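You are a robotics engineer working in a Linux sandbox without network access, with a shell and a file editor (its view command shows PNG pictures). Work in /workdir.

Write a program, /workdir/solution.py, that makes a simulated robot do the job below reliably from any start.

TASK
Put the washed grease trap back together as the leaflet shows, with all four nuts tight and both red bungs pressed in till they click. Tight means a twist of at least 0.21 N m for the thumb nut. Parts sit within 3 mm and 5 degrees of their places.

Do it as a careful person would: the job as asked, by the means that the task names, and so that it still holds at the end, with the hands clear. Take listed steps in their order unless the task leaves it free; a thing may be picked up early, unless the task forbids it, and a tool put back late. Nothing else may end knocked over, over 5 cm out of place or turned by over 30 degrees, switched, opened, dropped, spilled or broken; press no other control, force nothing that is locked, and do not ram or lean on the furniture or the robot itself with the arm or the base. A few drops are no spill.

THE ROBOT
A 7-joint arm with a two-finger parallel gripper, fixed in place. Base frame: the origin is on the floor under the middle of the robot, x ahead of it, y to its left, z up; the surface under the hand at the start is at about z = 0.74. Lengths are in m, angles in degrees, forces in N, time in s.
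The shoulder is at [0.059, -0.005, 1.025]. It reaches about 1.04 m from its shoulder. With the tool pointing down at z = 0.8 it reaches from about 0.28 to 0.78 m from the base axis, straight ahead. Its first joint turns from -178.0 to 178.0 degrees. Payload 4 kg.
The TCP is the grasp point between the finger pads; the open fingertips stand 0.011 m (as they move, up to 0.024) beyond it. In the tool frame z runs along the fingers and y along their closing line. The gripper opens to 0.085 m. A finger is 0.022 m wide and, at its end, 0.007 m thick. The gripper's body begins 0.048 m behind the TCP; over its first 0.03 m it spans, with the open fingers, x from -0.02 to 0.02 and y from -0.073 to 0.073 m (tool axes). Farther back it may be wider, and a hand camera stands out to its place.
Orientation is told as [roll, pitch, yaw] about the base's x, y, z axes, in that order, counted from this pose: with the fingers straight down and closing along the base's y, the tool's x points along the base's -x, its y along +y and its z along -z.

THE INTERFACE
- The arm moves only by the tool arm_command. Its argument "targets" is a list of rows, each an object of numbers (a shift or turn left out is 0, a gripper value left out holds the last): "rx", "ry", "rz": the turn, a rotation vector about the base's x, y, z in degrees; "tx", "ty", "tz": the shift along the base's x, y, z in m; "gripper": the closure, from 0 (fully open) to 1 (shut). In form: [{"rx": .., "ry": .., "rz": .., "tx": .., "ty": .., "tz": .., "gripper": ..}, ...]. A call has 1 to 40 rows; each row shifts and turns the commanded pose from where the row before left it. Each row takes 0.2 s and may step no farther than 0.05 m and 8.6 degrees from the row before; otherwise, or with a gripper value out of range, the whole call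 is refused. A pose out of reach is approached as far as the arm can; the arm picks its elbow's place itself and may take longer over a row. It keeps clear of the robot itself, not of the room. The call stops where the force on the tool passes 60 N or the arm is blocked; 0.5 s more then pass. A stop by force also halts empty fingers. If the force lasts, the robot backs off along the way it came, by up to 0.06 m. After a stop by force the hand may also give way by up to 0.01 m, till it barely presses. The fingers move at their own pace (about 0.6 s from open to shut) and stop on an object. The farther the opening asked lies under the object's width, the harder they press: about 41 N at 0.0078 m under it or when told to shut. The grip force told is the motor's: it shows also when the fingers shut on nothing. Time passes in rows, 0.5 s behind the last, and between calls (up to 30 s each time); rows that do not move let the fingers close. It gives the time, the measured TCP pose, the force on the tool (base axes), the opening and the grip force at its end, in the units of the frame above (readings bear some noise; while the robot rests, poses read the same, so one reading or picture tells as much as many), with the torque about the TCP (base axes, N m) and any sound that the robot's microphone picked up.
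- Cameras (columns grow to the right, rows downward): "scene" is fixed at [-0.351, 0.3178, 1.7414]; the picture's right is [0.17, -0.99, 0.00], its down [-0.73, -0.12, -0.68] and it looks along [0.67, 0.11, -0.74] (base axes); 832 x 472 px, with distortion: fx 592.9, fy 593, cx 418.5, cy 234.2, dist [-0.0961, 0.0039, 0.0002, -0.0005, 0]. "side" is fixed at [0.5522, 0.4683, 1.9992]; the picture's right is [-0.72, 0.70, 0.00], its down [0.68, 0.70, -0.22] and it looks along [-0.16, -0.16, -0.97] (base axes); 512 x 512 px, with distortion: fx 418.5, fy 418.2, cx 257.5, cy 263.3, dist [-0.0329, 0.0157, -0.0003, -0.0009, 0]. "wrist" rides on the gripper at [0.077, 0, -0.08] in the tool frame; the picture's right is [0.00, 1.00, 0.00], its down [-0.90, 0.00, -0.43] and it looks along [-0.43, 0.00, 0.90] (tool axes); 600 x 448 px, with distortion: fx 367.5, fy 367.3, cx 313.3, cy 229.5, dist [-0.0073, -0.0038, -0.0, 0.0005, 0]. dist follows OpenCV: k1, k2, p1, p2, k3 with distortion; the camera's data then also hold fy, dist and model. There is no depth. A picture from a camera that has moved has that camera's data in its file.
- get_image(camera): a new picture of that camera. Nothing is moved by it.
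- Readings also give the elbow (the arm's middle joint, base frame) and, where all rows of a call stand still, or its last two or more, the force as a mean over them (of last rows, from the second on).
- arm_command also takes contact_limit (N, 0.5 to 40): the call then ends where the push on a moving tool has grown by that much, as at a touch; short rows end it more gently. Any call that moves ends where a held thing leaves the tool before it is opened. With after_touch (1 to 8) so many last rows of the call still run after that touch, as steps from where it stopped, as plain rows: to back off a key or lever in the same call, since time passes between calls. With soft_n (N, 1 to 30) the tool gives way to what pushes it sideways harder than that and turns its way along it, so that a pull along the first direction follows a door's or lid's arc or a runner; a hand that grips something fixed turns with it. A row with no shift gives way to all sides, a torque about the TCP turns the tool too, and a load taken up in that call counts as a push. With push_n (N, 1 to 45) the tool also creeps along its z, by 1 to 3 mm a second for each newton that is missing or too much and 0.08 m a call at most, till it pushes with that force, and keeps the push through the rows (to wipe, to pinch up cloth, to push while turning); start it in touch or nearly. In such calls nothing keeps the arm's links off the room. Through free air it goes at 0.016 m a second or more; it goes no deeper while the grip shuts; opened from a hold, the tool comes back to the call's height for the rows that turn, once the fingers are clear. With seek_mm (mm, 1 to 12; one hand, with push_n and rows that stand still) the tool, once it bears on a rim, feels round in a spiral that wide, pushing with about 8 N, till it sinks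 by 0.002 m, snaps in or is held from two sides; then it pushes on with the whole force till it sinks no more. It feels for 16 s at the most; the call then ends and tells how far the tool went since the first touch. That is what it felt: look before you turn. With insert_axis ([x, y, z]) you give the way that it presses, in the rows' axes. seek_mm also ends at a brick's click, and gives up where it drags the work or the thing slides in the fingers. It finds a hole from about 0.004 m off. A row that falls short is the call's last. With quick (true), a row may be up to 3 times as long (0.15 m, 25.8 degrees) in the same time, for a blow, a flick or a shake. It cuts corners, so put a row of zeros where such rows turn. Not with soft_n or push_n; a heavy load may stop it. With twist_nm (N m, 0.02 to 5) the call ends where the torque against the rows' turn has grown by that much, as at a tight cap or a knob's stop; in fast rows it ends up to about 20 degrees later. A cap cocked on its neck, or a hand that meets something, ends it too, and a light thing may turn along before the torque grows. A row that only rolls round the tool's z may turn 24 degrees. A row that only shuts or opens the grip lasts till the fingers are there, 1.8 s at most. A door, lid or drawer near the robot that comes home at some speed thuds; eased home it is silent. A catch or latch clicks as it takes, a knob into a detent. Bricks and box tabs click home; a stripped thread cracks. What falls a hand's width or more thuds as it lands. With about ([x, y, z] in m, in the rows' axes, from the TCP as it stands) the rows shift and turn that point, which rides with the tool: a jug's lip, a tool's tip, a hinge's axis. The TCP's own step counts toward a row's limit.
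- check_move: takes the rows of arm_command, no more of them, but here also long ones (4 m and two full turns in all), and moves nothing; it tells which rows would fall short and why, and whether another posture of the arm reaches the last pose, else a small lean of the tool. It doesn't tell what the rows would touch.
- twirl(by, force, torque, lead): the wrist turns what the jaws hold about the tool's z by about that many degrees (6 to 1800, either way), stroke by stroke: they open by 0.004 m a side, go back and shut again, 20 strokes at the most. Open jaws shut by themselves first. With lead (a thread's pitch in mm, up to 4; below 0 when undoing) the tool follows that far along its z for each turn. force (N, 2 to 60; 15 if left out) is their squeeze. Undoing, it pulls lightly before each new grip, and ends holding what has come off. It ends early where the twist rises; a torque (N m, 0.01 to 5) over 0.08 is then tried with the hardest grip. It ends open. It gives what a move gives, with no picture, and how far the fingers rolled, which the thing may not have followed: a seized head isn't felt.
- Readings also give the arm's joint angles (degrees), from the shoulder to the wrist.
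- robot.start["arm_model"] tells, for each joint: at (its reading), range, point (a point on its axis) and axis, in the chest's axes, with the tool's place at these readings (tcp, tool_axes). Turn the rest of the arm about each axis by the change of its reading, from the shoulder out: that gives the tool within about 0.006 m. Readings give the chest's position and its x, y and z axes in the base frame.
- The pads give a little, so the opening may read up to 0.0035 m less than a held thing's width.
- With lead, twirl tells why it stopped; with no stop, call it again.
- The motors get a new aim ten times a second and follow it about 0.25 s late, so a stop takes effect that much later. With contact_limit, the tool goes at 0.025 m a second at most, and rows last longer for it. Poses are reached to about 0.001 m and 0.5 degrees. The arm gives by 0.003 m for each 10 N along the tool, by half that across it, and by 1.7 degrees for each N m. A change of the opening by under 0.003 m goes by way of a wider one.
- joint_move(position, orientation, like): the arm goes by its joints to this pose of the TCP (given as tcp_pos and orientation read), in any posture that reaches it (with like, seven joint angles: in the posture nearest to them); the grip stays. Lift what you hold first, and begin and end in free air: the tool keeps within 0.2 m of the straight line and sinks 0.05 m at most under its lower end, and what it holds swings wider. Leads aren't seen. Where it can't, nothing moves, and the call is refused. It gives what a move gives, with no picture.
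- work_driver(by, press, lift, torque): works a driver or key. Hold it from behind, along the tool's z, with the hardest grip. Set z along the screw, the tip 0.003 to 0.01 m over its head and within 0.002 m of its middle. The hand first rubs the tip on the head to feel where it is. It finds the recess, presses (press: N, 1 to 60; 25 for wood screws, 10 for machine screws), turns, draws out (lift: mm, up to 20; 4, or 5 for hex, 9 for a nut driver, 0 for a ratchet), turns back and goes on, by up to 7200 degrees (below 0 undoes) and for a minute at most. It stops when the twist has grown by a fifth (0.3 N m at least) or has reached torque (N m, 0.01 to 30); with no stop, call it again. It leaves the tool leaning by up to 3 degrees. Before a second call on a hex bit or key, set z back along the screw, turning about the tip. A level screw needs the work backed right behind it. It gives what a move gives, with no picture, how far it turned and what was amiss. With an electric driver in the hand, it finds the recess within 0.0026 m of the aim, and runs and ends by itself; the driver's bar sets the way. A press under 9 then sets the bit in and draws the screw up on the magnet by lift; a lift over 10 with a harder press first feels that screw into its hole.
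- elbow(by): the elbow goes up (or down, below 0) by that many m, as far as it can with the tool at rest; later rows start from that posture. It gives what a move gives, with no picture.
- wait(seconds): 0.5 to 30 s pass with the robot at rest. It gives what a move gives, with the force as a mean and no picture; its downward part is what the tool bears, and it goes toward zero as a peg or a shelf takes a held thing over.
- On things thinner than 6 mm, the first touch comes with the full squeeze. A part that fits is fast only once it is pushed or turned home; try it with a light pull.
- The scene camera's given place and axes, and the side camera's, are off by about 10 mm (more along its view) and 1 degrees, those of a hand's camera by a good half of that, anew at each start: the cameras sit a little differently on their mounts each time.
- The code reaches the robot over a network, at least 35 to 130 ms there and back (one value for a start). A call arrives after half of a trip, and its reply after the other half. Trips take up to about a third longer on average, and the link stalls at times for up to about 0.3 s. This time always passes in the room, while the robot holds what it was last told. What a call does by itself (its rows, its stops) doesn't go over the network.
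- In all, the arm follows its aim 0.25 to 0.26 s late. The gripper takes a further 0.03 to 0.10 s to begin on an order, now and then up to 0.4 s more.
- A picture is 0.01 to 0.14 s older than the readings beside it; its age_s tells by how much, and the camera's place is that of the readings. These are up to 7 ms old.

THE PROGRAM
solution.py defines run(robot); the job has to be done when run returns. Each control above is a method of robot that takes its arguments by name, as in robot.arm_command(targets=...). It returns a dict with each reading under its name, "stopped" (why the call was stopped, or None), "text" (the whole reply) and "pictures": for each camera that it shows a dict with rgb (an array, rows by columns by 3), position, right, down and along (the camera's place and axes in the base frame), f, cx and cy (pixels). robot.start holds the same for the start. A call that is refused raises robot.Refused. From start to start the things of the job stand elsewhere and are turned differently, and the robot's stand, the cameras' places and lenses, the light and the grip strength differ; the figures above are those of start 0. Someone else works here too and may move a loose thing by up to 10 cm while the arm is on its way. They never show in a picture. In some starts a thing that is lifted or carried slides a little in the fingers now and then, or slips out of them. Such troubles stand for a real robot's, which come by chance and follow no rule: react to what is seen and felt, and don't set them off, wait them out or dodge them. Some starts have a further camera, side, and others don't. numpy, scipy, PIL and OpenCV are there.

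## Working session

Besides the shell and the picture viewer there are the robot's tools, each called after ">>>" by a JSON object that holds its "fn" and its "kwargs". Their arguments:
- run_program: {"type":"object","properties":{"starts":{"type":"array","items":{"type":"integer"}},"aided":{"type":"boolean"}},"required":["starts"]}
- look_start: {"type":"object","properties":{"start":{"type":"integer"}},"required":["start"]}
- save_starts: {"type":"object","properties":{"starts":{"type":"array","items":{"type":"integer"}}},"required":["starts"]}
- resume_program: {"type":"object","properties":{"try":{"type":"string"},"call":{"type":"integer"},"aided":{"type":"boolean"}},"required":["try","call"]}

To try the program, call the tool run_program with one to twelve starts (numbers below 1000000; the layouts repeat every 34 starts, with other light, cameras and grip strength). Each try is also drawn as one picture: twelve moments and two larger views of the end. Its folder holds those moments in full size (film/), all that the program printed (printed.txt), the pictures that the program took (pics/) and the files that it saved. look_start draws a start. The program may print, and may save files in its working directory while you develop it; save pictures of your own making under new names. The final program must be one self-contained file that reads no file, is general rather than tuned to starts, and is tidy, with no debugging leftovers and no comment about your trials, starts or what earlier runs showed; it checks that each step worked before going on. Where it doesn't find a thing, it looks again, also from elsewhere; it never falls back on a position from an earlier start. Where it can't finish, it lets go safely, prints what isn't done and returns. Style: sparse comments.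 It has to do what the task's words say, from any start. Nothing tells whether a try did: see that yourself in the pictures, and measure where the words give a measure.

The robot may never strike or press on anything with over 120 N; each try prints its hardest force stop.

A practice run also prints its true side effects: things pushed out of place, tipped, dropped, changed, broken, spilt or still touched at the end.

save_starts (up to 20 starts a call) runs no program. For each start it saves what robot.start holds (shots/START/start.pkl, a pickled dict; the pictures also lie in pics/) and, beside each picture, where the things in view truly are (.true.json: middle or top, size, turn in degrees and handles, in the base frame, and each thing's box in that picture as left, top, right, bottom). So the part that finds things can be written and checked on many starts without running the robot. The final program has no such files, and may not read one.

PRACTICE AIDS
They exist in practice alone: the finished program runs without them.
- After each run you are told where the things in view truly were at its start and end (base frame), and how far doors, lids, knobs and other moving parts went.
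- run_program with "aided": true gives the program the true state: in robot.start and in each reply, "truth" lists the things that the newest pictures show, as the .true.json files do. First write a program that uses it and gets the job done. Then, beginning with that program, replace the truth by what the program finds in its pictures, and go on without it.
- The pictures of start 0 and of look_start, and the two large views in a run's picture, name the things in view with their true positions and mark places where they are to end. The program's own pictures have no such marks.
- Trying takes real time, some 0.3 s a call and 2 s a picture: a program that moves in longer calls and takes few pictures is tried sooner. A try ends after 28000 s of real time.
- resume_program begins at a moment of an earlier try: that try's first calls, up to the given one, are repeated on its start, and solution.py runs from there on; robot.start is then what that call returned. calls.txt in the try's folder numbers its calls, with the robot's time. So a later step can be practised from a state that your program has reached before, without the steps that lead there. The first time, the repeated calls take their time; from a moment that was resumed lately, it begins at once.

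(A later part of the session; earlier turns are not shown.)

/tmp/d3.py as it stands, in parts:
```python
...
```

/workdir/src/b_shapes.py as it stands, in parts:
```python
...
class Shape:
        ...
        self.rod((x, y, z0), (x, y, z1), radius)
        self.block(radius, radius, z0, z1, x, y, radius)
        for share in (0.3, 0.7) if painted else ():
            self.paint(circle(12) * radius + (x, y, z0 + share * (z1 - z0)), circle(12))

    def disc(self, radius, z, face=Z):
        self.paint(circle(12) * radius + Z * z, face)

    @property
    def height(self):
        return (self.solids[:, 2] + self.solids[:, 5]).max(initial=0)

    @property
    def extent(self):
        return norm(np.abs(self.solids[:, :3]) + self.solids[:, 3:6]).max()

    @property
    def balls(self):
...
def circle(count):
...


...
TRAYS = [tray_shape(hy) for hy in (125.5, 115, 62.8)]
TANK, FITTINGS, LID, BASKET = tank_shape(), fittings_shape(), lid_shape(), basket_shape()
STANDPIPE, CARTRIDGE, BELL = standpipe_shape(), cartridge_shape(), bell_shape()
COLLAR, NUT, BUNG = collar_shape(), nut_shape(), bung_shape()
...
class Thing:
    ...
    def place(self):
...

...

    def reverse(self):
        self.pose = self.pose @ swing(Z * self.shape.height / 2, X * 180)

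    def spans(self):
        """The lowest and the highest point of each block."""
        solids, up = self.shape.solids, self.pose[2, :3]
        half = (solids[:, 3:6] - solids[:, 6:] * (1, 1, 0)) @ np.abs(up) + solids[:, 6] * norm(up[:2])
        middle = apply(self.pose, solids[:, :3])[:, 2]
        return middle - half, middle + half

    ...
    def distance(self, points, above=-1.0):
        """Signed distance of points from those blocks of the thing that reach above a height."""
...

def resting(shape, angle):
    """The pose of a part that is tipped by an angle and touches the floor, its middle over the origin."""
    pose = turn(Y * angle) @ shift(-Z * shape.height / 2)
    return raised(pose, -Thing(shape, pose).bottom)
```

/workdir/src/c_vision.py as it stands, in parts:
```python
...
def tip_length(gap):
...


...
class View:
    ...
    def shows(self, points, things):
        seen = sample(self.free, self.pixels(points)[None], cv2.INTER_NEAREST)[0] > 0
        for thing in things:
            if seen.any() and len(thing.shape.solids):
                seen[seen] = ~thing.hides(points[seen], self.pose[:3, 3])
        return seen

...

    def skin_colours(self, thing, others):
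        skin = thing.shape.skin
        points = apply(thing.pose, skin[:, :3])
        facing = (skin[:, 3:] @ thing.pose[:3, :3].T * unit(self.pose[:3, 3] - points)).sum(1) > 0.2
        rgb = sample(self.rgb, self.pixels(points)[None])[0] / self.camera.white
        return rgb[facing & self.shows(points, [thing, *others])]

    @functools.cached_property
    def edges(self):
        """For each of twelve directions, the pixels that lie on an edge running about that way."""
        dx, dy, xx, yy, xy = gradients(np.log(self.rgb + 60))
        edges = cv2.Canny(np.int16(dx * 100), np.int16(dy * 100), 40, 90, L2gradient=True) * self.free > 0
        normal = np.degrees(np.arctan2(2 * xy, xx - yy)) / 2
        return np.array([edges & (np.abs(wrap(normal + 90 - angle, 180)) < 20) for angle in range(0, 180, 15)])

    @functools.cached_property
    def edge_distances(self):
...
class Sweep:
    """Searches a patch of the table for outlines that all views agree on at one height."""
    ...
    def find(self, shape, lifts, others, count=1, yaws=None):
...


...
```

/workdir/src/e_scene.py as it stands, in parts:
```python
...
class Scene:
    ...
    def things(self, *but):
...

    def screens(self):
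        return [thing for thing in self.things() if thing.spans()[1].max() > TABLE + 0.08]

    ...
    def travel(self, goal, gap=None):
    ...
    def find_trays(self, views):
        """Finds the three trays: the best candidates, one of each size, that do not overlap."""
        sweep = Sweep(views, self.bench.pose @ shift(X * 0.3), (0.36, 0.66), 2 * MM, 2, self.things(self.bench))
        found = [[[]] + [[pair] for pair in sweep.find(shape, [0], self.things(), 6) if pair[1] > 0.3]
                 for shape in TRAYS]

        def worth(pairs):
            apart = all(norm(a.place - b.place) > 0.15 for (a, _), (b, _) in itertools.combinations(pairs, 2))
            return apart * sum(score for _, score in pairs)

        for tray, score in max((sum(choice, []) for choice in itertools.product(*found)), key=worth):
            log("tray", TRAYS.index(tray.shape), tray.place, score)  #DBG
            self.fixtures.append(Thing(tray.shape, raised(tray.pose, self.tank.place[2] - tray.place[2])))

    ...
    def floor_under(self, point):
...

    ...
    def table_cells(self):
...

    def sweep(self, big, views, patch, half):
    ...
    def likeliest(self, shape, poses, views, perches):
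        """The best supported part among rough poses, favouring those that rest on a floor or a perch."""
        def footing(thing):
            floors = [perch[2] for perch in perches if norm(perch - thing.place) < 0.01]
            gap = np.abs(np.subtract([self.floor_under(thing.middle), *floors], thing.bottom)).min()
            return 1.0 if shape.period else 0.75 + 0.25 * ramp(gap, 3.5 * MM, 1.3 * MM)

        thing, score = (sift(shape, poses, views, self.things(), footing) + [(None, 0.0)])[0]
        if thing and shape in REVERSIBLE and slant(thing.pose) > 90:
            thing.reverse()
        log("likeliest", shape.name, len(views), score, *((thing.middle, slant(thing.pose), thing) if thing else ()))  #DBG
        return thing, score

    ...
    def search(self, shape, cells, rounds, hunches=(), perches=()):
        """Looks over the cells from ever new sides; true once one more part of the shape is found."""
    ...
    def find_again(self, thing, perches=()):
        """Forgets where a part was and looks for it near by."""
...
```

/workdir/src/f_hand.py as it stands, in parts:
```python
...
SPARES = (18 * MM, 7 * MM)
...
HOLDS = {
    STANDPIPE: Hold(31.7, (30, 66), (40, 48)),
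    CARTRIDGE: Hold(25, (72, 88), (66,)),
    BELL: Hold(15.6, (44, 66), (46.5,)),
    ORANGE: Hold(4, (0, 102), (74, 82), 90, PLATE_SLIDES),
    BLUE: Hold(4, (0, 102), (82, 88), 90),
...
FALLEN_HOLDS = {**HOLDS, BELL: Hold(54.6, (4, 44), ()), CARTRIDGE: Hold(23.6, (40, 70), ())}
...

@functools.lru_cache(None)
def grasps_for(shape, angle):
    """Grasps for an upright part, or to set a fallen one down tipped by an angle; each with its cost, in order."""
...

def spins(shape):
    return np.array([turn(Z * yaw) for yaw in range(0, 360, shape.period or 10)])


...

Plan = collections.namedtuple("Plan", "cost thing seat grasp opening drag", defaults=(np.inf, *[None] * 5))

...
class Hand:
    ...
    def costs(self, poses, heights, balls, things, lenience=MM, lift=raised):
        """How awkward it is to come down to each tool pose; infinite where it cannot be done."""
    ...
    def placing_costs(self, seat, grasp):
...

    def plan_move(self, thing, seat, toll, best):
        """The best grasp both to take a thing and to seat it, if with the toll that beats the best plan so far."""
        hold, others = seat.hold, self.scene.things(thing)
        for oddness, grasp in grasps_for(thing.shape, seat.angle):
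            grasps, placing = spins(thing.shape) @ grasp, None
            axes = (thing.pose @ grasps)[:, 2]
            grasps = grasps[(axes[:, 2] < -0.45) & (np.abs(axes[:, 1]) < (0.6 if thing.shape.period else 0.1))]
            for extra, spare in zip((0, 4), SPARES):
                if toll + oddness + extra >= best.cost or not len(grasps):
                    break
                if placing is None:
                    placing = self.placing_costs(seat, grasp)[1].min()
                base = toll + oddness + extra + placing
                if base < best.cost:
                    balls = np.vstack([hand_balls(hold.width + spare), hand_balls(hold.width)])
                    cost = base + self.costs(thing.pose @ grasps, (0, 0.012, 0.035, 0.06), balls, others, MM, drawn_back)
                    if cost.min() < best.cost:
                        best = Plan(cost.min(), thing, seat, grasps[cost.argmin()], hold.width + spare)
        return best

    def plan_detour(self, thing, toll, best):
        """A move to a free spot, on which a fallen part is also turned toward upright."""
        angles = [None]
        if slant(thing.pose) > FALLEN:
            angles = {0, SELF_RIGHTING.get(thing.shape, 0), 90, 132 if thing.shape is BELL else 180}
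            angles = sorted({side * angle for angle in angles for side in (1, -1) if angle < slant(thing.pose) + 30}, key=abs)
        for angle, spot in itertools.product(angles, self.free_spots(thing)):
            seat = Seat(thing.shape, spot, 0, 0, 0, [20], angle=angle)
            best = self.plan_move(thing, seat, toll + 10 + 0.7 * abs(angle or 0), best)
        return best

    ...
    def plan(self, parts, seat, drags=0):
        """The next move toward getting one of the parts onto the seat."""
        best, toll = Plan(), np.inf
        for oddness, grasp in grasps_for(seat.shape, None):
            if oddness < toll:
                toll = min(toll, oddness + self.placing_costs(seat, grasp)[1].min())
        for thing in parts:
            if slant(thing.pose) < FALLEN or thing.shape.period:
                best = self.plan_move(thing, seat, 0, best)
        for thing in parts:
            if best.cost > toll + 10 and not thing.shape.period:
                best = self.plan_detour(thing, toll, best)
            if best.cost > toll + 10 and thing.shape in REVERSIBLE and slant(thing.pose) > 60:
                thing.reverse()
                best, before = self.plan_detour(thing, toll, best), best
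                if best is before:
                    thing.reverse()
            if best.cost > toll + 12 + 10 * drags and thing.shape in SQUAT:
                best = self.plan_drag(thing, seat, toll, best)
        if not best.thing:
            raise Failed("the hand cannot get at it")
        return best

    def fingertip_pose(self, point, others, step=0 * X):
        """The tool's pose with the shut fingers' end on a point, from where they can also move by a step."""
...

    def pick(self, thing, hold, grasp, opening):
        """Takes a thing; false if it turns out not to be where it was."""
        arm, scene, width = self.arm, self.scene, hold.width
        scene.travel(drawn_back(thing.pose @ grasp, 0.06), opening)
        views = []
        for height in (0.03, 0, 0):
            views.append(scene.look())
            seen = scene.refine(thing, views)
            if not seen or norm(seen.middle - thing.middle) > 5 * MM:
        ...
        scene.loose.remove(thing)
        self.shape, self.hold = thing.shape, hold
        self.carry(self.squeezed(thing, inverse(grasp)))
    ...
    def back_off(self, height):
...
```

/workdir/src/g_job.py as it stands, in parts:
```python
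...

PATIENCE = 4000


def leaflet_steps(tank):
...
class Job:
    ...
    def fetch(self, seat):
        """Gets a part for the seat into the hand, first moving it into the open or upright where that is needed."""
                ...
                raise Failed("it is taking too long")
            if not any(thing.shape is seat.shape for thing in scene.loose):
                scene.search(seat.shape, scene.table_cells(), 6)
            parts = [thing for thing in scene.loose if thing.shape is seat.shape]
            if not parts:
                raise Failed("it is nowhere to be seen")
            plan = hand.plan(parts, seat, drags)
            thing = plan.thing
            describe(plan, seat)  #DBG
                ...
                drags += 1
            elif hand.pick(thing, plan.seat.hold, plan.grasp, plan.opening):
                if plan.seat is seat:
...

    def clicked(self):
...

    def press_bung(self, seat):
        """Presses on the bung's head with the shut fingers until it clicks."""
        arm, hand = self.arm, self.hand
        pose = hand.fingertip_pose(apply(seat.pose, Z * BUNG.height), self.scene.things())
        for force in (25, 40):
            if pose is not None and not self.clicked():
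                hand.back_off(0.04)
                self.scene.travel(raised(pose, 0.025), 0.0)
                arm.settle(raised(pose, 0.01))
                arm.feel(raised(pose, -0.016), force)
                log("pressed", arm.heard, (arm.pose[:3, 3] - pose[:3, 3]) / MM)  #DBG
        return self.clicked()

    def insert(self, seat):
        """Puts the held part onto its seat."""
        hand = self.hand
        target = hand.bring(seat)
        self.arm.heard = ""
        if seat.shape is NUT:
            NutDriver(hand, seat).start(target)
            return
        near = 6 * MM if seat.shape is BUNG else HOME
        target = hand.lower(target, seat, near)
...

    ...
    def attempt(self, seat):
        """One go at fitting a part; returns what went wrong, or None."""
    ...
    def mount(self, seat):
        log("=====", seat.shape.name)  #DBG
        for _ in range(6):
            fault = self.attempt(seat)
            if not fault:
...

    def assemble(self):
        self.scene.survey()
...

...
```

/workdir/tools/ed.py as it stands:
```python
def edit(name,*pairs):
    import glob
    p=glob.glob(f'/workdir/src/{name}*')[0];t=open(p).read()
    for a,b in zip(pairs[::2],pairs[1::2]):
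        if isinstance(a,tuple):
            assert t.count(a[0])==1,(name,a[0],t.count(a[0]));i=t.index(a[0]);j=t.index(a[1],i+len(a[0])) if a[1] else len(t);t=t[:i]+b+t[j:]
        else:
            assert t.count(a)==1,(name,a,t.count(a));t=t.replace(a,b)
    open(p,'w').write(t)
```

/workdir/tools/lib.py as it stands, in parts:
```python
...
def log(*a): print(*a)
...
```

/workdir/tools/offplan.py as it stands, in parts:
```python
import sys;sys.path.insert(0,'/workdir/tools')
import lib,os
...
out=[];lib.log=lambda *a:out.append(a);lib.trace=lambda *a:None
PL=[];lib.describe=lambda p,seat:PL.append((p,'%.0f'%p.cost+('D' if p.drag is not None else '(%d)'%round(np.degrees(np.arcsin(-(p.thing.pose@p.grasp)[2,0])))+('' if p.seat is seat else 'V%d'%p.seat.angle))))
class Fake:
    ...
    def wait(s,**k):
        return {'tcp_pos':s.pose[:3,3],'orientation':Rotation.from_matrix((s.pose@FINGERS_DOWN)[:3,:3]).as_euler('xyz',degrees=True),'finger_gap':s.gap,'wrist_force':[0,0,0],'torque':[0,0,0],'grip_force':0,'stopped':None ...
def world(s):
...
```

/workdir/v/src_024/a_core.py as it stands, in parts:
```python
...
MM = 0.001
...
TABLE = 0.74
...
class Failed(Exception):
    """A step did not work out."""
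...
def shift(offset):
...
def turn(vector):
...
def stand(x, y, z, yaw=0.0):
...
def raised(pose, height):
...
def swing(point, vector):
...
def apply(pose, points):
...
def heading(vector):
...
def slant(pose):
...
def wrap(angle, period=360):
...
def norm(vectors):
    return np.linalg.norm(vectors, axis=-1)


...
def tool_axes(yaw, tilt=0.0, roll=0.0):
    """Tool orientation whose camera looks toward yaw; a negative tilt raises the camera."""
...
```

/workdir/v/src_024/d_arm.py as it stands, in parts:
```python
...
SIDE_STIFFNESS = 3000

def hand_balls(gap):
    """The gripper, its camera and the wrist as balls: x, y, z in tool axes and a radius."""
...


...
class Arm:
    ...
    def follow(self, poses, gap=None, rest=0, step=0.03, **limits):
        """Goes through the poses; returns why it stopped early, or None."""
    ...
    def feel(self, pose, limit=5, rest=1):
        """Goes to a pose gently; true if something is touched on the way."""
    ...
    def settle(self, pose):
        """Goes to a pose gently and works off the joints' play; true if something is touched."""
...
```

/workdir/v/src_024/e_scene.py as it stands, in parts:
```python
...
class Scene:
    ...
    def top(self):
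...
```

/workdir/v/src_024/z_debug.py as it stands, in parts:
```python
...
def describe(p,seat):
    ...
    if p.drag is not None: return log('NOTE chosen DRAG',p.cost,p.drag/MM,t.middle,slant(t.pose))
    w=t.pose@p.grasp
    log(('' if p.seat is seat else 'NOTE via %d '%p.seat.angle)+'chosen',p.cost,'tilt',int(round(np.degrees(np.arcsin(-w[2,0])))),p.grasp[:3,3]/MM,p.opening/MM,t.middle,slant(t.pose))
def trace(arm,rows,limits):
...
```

View /workdir/v/a.png

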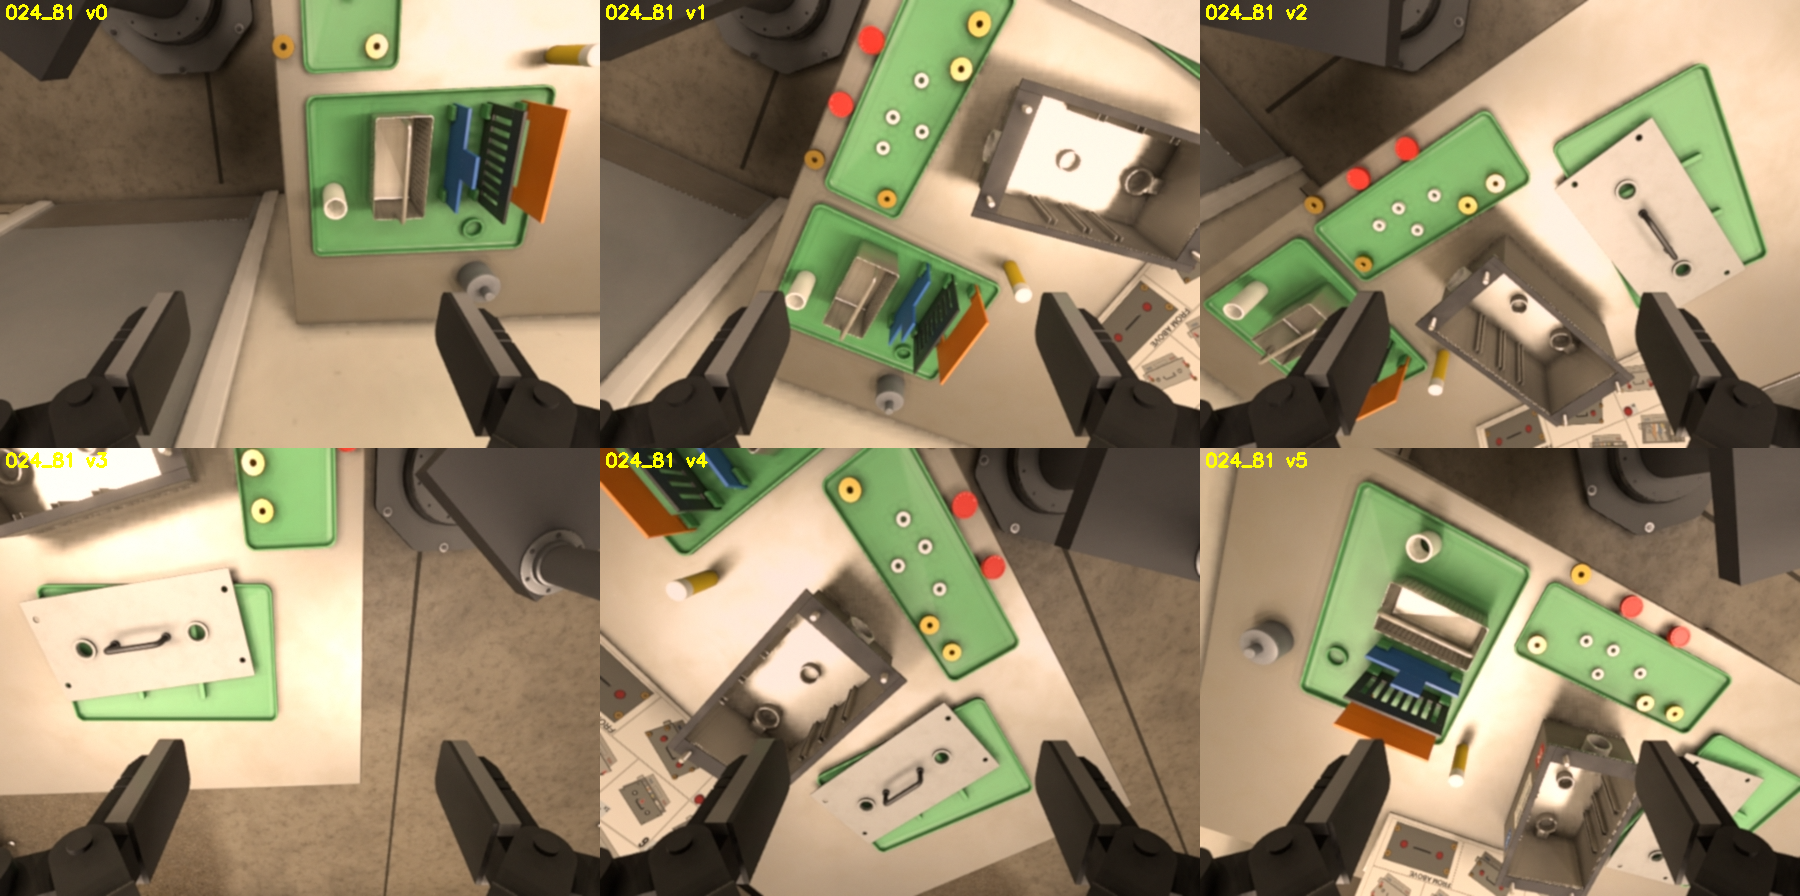

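```bash
cd /workdir; python3 - <<'E'
import sys;sys.path.insert(0,'tools')
from ed import edit
edit('e_',('        sweep = Sweep(views, self.bench.pose @ shift(X * 0.3), (0.36, 0.66)','        for tray, score in max('),'''        patches = [(self.bench.pose @ shift(X * 0.3), (0.36, 0.66))]
        patches += [(stand(*thing.place[:2], TABLE), (0.27, 0.27)) for thing in self.loose if thing.shape is LID]
        sweeps = [Sweep(views, patch, half, 2 * MM, 2, self.things(self.bench)) for patch, half in patches]
        found = [[[], *([pair] for sweep in sweeps for pair in sweep.find(shape, [0], self.things(), 5))]
                 for shape in TRAYS]

        def worth(pairs):
            apart = all(norm(a.place - b.place) > 0.15 for (a, _), (b, _) in itertools.combinations(pairs, 2))
            return apart * sum(score - 0.35 for _, score in pairs)

''')
edit('g_',('    def press_bung(','    def insert('),'''    def press_bung(self, seat):
        """Presses straight down on the bung with the shut fingers, in its middle and then all round, until it clicks."""
        arm, hand = self.arm, self.hand
        head = apply(seat.pose, Z * BUNG.height)
        for offset in (0 * X, *apply(turn(Z * heading(arm.shoulder - head)), circle(3) * 8 * MM)):
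            pose = None if self.clicked() else hand.fingertip_pose(head + offset, self.scene.things())
            if pose is None:
                continue
            hand.back_off(0.04)
            self.scene.travel(raised(pose, 0.025), 0.0)
            arm.settle(raised(pose, 0.01))
            arm.feel(raised(pose, -5 * MM), 3)
            touch = arm.aim
            for _ in range(14):
                if self.clicked() or arm.force[2] > PRESS:
                    break
                arm.follow([shift(arm.force * (1, 1, 0) / SIDE_STIFFNESS - Z * 3.5 * MM) @ arm.aim], rest=1)
            log("pressed", arm.heard, (arm.pose[:3, 3] - pose[:3, 3]) / MM, arm.force)  #DBG
            arm.follow([raised(touch, 5 * MM)])
        return self.clicked()

''','''PATIENCE = 4000
''','''PATIENCE = 4000
PRESS = 40
''',('        for _ in range(6):\n            fault = self.attempt','    def assemble'),'''        idle = 0
        for _ in range(6):
            fault = self.attempt(seat)
            if not fault:
                return
            if not self.hand.dropped:
                idle += 1
                if idle > 1:
                    break
                for thing in self.scene.parts(seat.shape)[:1]:
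                    self.scene.find_again(thing)
        raise Failed(f"{seat.shape.name}: {fault}")

''','''            if not any(thing.shape is seat.shape for thing in scene.loose):
                scene.search(seat.shape, scene.table_cells(), 6)
            parts = [thing for thing in scene.loose if thing.shape is seat.shape]
            if not parts:
                raise Failed("it is nowhere to be seen")
            plan = hand.plan(parts, seat, drags)
''','''            if not scene.parts(seat.shape) and not scene.search(seat.shape, scene.table_cells(), 6):
                raise Failed("it is nowhere to be seen")
            plan = hand.plan(scene.parts(seat.shape), seat, drags)
''')
edit('e_','''    def screens(self):''','''    def parts(self, shape):
        return [thing for thing in self.loose if thing.shape is shape]

    def screens(self):''','(stand(*thing.place[:2], TABLE), (0.27, 0.27)) for thing in self.loose if thing.shape is LID]','(stand(*lid.place[:2], TABLE), (0.27, 0.27)) for lid in self.parts(LID)]')
edit('z_',"'NOTE via %d '%p.seat.angle","'NOTE via %s '%p.seat.angle")
E
sed -i "s/'V%d'%p.seat.angle/'V%s'%p.seat.angle/" tools/offplan.py
(python3 /tmp/d3.py 024_start{68,69,70,71,72,76} 021_start{20,21,25} & python3 /tmp/d3.py 024_start{78,79,81,86,90,94} 021_start{27,30,31}; wait)
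```

```text
024_start78 [(0, 0.72), (1, 0.85), (2, 0.76)] basket [-0.064  0.046] lid [0.021 0.073] 14s
024_start79 [(0, 0.78), (1, 0.85), (2, 0.76)] basket [-0.048  0.033] lid [-0.042 -0.082] 17s
024_start81 [(0, 0.77), (1, 0.64), (2, 0.78)] basket [-0.045  0.034] lid [ 0.03 -0.03] 13s
024_start86 [(0, 0.8), (1, 0.73), (2, 0.74)] basket [ 0.094 -0.032] lid [-0.092 -0.007] 15s
024_start90 [(0, 0.81), (1, 0.81), (2, 0.77)] basket [-0.074  0.054] lid [0.03  0.092] 13s
024_start94 [(0, 0.82), (1, 0.86), (2, 0.74)] basket [-0.049  0.034] lid [-0.027 -0.088] 14s
021_start27 [(0, 0.81), (1, 0.77), (2, 0.83)] basket [-0.049  0.034] lid [-0.036 -0.039] 14s
021_start30 [(0, 0.71), (1, 0.75), (2, 0.7)] basket [-0.045  0.035] lid [-0.035 -0.046] 14s
021_start31 [(0, 0.81), (1, 0.61), (2, 0.72)] basket [-0.076  0.004] lid [-0.006  0.055] 17s
024_start68 [(0, 0.78), (1, 0.81), (2, 0.79)] basket [-0.078  0.015] lid [0.045 0.07 ] 15s
024_start69 [(0, 0.81), (1, 0.79), (2, 0.79)] basket [ 0.048 -0.034] lid [-0.081 -0.031] 14s
024_start70 [(0, 0.74), (1, 0.77), (2, 0.7)] basket [-0.069 -0.055] lid [-0.075 -0.058] 14s
024_start71 [(0, 0.83), (1, 0.8), (2, 0.78)] basket [-0.065 -0.047] lid [0.01  0.093] 16s
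024_start72 [(0, 0.74), (1, 0.66), (2, 0.71)] basket [-0.048  0.033] lid [0.038 0.018] 13s
024_start76 [(0, 0.79), (1, 0.91), (2, 0.77)] basket [-0.049  0.035] lid [ 0.022 -0.092] 14s
021_start20 [(0, 0.73), (1, 0.78), (2, 0.78)] basket [-0.088  0.042] lid [0.051 0.084] 16s
021_start21 [(0, 0.79), (1, 0.83), (2, 0.8)] basket [-0.045  0.033] lid [0.047 0.081] 16s
021_start25 [(0, 0.79), (1, 0.9), (2, 0.79)] basket [-0.049  0.033] lid [0.027 0.061] 15s
```

```bash
cd /workdir; cat > tools/offtip.py <<'E'
import sys;sys.path.insert(0,'/workdir/tools')
from offplan import *
rng=np.random.default_rng(int(sys.argv[1]))
for s in map(int,sys.argv[1:]):
  o=f'{s}:'
  for sh,ang in ((STANDPIPE,90),(CARTRIDGE,90),(BELL,90),(BELL,132),(COLLAR,90),(NUT,90),(NUT,180),(BUNG,90),(BUNG,180)):
    r,j=world(s);sc=j.scene;h=j.hand;steps=leaflet_steps(sc.tank);k=[x.shape for x in steps].index(sh)
    for seat in steps[:k]:
        if sc.parts(seat.shape): sc.loose.remove(sc.parts(seat.shape)[0])
        sc.mounted.append(Thing(seat.shape,seat.pose))
    seat=steps[k];P=sc.parts(sh);t=P[rng.integers(len(P))]
    for u in P:
        if u is not t: sc.loose.remove(u)
    c=t.place.copy()
    for _ in range(200):
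        p=c+rng.normal(size=3)*(.03,.03,0);t.pose=stand(*p[:2],sc.floor_under(p+.01*Z),rng.uniform(0,360))@resting(sh,ang)
        if min(u.distance(apply(t.pose,sh.edges[:,:3])+Z*2*MM).min() for u in sc.things(t))>0 and sc.bench.distance(p-Z*.02)<-.01: break
    pick=h.pick
    def pk(th,hold,*a): r.width=hold.width;return pick(th,hold,*a)
    h.pick=pk
    PL.clear();err='';t0=time.time()
    try: j.fetch(seat)
    except Failed as e: err='!'+str(e)[:16].upper()
    o+='\n   '+sh.name[:3]+'%d '%ang+'>'.join(x for _,x in PL).replace('(0)','')+err+' t%.0f'%(time.time()-t0)
  print(o,flush=True)
E
export OMP_NUM_THREADS=1 OPENBLAS_NUM_THREADS=1; (timeout 500 python3 tools/offtip.py 0 4 9 > /tmp/o1 2>&1 & timeout 500 python3 tools/offtip.py 2 13 20 > /tmp/o2 2>&1; wait); cat /tmp/o1 /tmp/o2
```

```text
Traceback (most recent call last):
  File "/workdir/tools/offtip.py", line 22, in <module>
    try: j.fetch(seat)
         ~~~~~~~^^^^^^
  File "/workdir/src/g_job.py", line 133, in fetch
    if self.arm.reading["t"] > PATIENCE:
       ~~~~~~~~~~~~~~~~^^^^^
KeyError: 't'
Traceback (most recent call last):
  File "/workdir/tools/offtip.py", line 22, in <module>
    try: j.fetch(seat)
         ~~~~~~~^^^^^^
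  File "/workdir/src/g_job.py", line 133, in fetch
    if self.arm.reading["t"] > PATIENCE:
       ~~~~~~~~~~~~~~~~^^^^^
KeyError: 't'
```

```bash
cd /workdir; sed -i "s/return {'tcp_pos'/return {'t':0,'tcp_pos'/" tools/offplan.py; export OMP_NUM_THREADS=1 OPENBLAS_NUM_THREADS=1; (timeout 400 python3 tools/offtip.py 0 4 > /tmp/o1 2>&1 & timeout 400 python3 tools/offtip.py 2 13 > /tmp/o2 2>&1; wait); cat /tmp/o1 /tmp/o2
```

```text
0:
   sta90 23(42)V0>2 t6
   car90 60(42)V0>0 t4
   bel90 18(42)V0>0 t2
   bel132 74(42)V-90!IT CANNOT BE PUT t2
   col90 122D>74D>61(7)V-35!IT CANNOT BE PUT t110
   nut90 50(4)V-30!IT CANNOT BE PUT t18
   nut180 101(-58)V90!IT CANNOT BE PUT t18
   bun90 120(32)V90>20(42)V0>0 t19
   bun180 109D>91(34)V-90!IT CANNOT BE PUT t123
2:
   sta90 78V90>35(34)V0>2 t32
   car90 81(-32)V-90!IT CANNOT BE PUT t8
   bel90 92(-40)V-90!IT CANNOT BE PUT t15
   bel132 74(-42)V90>79(8)V90>79(-16)V-90!IT CANNOT BE PUT t30
   col90 61(23)V-35!IT CANNOT BE PUT t19
   nut90 141D>101(16)V90!THERE IS NO CLEA t93
   nut180 124D>110(-58)V90!IT CANNOT BE PUT t54
   bun90 75V90>22(42)V0>2(-8) t32
   bun180 91(42)V-90!IT CANNOT BE PUT t15
```

```bash
cd /workdir; python3 - <<'E'
import sys;sys.path.insert(0,'tools')
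from ed import edit
edit('f_',('    def plan_move(','    def plan_detour'),'''    def plan_move(self, thing, seat, toll, best):
        """The best grasp both to take a thing and to seat it, if with the toll that beats the best plan so far."""
        width, others, twins = seat.hold.width, self.scene.things(thing), thing.pose @ spins(thing.shape)
        if thing.shape in REVERSIBLE and seat.angle is not None:
            twins = np.vstack([twins, twins @ reversal(thing.shape)])
        for oddness, grasp in grasps_for(thing.shape, seat.angle):
            rise = twins[:, 2] @ grasp
            fine = (rise[:, 2] < -0.45) & (np.abs(rise[:, 1]) < (0.6 if thing.shape.period else 0.1))
            fine &= rise[:, 3] + rise[:, 2] * tip_length(width) - np.abs(rise[:, 0]) * 0.01 > thing.bottom
            poses, placing = twins[fine], None
            for extra, spare in zip((0, 4), SPARES):
                base = toll + oddness + extra + (placing or 0)
                if base >= best.cost or not len(poses):
                    break
                balls = np.vstack([hand_balls(width + spare), hand_balls(width)])
                cost = base + self.costs(poses @ grasp, (0, 0.012, 0.035, 0.06), balls, others, MM, drawn_back)
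                if cost.min() < best.cost and placing is None:
                    placing = self.placing_costs(seat, grasp)[1].min()
                    cost += placing
                if cost.min() < best.cost:
                    best = Plan(cost.min(), thing, poses[cost.argmin()], seat, grasp, width + spare)
        return best

''',('            if best.cost > toll + 10 and thing.shape in REVERSIBLE','            if best.cost > toll + 12'),'',
'"cost thing seat grasp opening drag", defaults=(np.inf, *[None] * 5))','"cost thing pose seat grasp opening drag", defaults=(np.inf, *[None] * 6))',
'''def spins(shape):''','''@functools.lru_cache(None)
def spins(shape):''',
'''    def pick(self, thing, hold, grasp, opening):
        """Takes a thing; false if it turns out not to be where it was."""
        arm, scene, width = self.arm, self.scene, hold.width
''','''    def pick(self, plan):
        """Takes a thing; false if it turns out not to be where it was."""
        arm, scene, thing, grasp, opening = self.arm, self.scene, plan.thing, plan.grasp, plan.opening
        thing.pose, width = plan.pose, plan.seat.hold.width
''','self.shape, self.hold = thing.shape, hold','self.shape, self.hold = thing.shape, plan.seat.hold')
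edit('g_','hand.pick(thing, plan.seat.hold, plan.grasp, plan.opening)','hand.pick(plan)')
edit('b_',('    def reverse(self):','    def spans'),'','''def resting(''','''def reversal(shape):
    return swing(Z * shape.height / 2, X * 180)


def resting(''','''    @property
    def extent''','''    @functools.cached_property
    def extent''','''    @property
    def height''','''    @functools.cached_property
    def height''')
edit('e_','thing.reverse()','thing.pose = thing.pose @ reversal(shape)')
edit('d_','def hand_balls(','@functools.lru_cache(256)\ndef hand_balls(','''    for thing in things:
        near = norm(points - thing.place) < thing.shape.extent + radii + enough
''','''    low, high = points.min((0, 1)), points.max((0, 1))
    for thing in things:
        if norm(np.clip(thing.place, low, high) - thing.place) > thing.shape.extent + radii.max() + enough:
            continue
        near = norm(points - thing.place) < thing.shape.extent + radii + enough
''')
edit('a_','''    return np.linalg.norm(vectors, axis=-1)''','''    return np.sqrt(np.einsum("...i,...i", vectors, vectors))''')
edit('z_','w=t.pose@p.grasp','w=p.pose@p.grasp')
E
sed -i 's/p.thing.pose@p.grasp/p.pose@p.grasp/' tools/offplan.py; sed -i 's/def pk(th,hold,\*a): r.width=hold.width;return pick(th,hold,\*a)/def pk(p): r.width=p.seat.hold.width;return pick(p)/' tools/offtip.py
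export OMP_NUM_THREADS=1 OPENBLAS_NUM_THREADS=1; (timeout 300 python3 -m cProfile -s tottime tools/offtip.py 0 2>&1 | head -32 > /tmp/o1 & timeout 300 python3 tools/offtip.py 2 > /tmp/o2 2>&1; wait); cat /tmp/o1 /tmp/o2
```

```text
0:
   sta90 23(42)V0>2 t1
   car90 60(42)V0>0 t1
   bel90 18(42)V0>0 t1
   bel132 74(42)V-90>18(50)V0>0 t2
   col90 100D>74D>61(7)V-35>8 t21
   nut90 50(4)V-30>6 t5
   nut180 101(-58)V90>45(28)V-30>6 t7
   bun90 120(32)V90>20(42)V0>0 t5
   bun180 109D>91(34)V-90>22(42)V0>0 t38
         28986762 function calls (28962381 primitive calls) in 82.786 seconds

   Ordered by: internal time

   ncalls  tottime  percall  cumtime  percall filename:lineno(function)
   171958   17.137    0.000   17.137    0.000 b_shapes.py:316(corner)
    85979   16.800    0.000   42.425    0.000 b_shapes.py:311(distance)
   808550    7.650    0.000    7.650    0.000 {method 'reduce' of 'numpy.ufunc' objects}
    10111    7.468    0.001   61.529    0.006 d_arm.py:27(clearance)
   746680    6.879    0.000    6.879    0.000 {built-in method numpy._core._multiarray_umath.c_einsum}
   736569    2.205    0.000    6.378    0.000 a_core.py:85(norm)
   335590    2.166    0.000    2.210    0.000 a_core.py:65(apply)
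   203821    1.960    0.000    3.633    0.000 b_shapes.py:300(spans)
      399    1.775    0.004   76.435    0.192 f_hand.py:159(plan_move)
   136622    1.755    0.000    5.883    0.000 numeric.py:1556(cross)
   829389    1.461    0.000    2.297    0.000 numeric.py:1420(normalize_axis_tuple)
    32264    1.132    0.000   11.365    0.000 d_arm.py:102(strain)
    33854    1.068    0.000    8.470    0.000 d_arm.py:90(posture)
   409866    0.985    0.000    3.719    0.000 numeric.py:1482(moveaxis)
   495649    0.822    0.000    0.822    0.000 _methods.py:98(_clip)
    72403    0.512    0.000    0.512    0.000 {Rodrigues}
   181360    0.510    0.000    1.201    0.000 c_vision.py:20(ramp)
2:
   sta90 78V90>35(34)V0>2 t3
   car90 81(-32)V-90!THE HAND CANNOT  t6
   bel90 92(-40)V-90>79(8)V90>79(-16)V-90>28(42)V0>1 t14
   bel132 74(-42)V90>79(8)V90>79(-16)V-90>28(42)V0>1 t12
   col90 61(23)V-35>19(-24) t3
   nut90 141D>101(16)V90!THERE IS NO CLEA t28
   nut180 124D>110(-58)V90>40(-50)V0>17(-24) t11
   bun90 75V90>22(42)V0>2(-8) t4
   bun180 91(42)V-90>23(-58)V0>1(-8) t3
```

```bash
cd /workdir; python3 - <<'E'
import sys;sys.path.insert(0,'tools')
from ed import edit
edit('f_',('''    @property
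    def targets''','''    @property
    def hover'''),'''    @property
    def targets(self):
        return self.pose @ self.rests

''','''        self.hold = (HOLDS if angle is None else FALLEN_HOLDS)[shape]
''','''        self.hold = (HOLDS if angle is None else FALLEN_HOLDS)[shape]
        self.rests = spins(shape) if angle is None else spins(shape)[::2] @ resting(shape, angle)
''','''            best = self.plan_move(thing, seat, toll + 10 + 0.7 * abs(angle or 0), best)
''','''            if abs(angle or 0) == 90:
                seat.rests = seat.rests[self.rightable(seat, self.scene.things(thing))]
            if len(seat.rests):
                best = self.plan_move(thing, seat, toll + 10 + 0.7 * abs(angle or 0), best)
''','''    def plan_detour(''','''    def rightable(self, seat, others):
        """For each way to lay a part on a spot, whether the hand then has room to lean toward its top."""
        poses = np.array([shift(apply(target, Z * seat.hold.band.mean())) @ tool_axes(heading(target[:, 2]), -45)
                          for target in seat.targets]) @ shift(-Z * 0.02)
        return self.costs(poses, (0, 0.06), hand_balls(seat.hold.width + SPARES[0]), others) < 12

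    def plan_detour(''','''{side * angle for angle in angles for side in (1, -1) if angle < slant(thing.pose) + 30}, key=abs)''',
'''{wrap(side * angle) for angle in angles for side in (1, -1)
                             if angle < slant(thing.pose) + 30}, key=abs)''','len(spots) < 2','len(spots) < 3')
E
export OMP_NUM_THREADS=1 OPENBLAS_NUM_THREADS=1; (timeout 280 python3 tools/offtip.py 4 9 12 > /tmp/o1 2>&1 & timeout 280 python3 tools/offtip.py 2 13 20 > /tmp/o2 2>&1; wait); paste /tmp/o1 /tmp/o2 | expand -t 70
```

```text
4:                                                                    2:
   sta90 32(34)V0.0>2(-8) t1                                             sta90 77V90.0>20(42)V0.0>2 t3
   car90 !THE HAND CANNOT  t4                                            car90 !THE HAND CANNOT  t2
   bel90 76V90.0>20(42)V0.0>1(-8) t3                                     bel90 87(-40)V-90.0!THERE IS NO CLEA t3
   bel132 !THE HAND CANNOT  t10                                          bel132 74(-42)V90.0>20(50)V0.0>1 t2
   col90 86D>53(23)V-35.0>8 t8                                           col90 61(23)V-35.0>19(-16) t4
   nut90 44(58)V0.0>6 t4                                                 nut90 141D>101(16)V90.0!THERE IS NO CLEA t39
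   nut180 121D>104(-58)V90.0>45(-36)V30.0>6 t20                          nut180 124D>110(-58)V90.0>54(28)V-30.0>16(-24) t19
   bun90 75V90.0>23(34)V0.0>0 t5                                         bun90 74V90.0>23(34)V0.0>2(-8) t5
   bun180 91(42)V-90.0>25(58)V0.0>0 t4                                   bun180 91(42)V-90.0>23(-58)V0.0>2(-8) t4
9:                                                                    13:
   sta90 82(-32)V90.0>19(42)V0.0>2 t3                                    sta90 60(34)V0.0>3(-16) t1
   car90 20(34)V0.0>1 t1                                                 car90 105(-16)V-90.0>19(42)V0.0>0 t5
   bel90 24(-50)V0.0>1 t1                                                bel90 41(-32)V18.0>2(-16) t4
   bel132 77(26)V-90.0>18(42)V0.0>1 t2                                   bel132 83(-14)V-90.0>21(42)V0.0>2(-16) t1
   col90 59(-1)V-35.0>8 t4                                               col90 500D>72(-1)V-35.0>8 t9
   nut90 49(20)V-30.0>6 t9                                               nut90 30(34)V0.0>6 t3
   nut180 98(-50)V90.0>30(-50)V0.0>6 t7                                  nut180 97(-58)V90.0>26(42)V0.0>6 t5
   bun90 22(34)V0.0>0 t1                                                 bun90 23(34)V0.0>0 t1
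   bun180 89(42)V-90.0>21(42)V0.0>0 t4                                   bun180 109D>88(34)V-90.0>22(34)V0.0>0 t11
12:                                                                   20:
   sta90 45(34)V0.0>8(-32) t1                                            sta90 111V-90.0>20(34)V0.0>4 t9
   car90 42(34)V0.0>4(-32) t1                                            car90 30(34)V0.0>1(-8) t1
   bel90 !THE HAND CANNOT  t6                                            bel90 19(42)V0.0>0 t1
   bel132 104V132.0>74(42)V-90.0>20(42)V0.0>1 t4                         bel132 84(-14)V-90.0>19(42)V0.0>2 t3
   col90 57(23)V-35.0>9 t2                                               col90 51(23)V-35.0>8 t2
   nut90 61(28)V-30.0>6 t10                                              nut90 112(-48)V-90.0>30(-50)V0.0>8 t46
   nut180 106(-50)V90.0>29(42)V0.0>7 t10                                 nut180 117(42)V-90.0>30(-50)V0.0>8 t15
   bun90 42(12)V-22.0>1(-8) t2                                           bun90 27(-58)V0.0>1 t2
   bun180 99(34)V-90.0>22(42)V0.0>1(-8) t6                               bun180 94(42)V-90.0>23(-50)V0.0>1 t6
```

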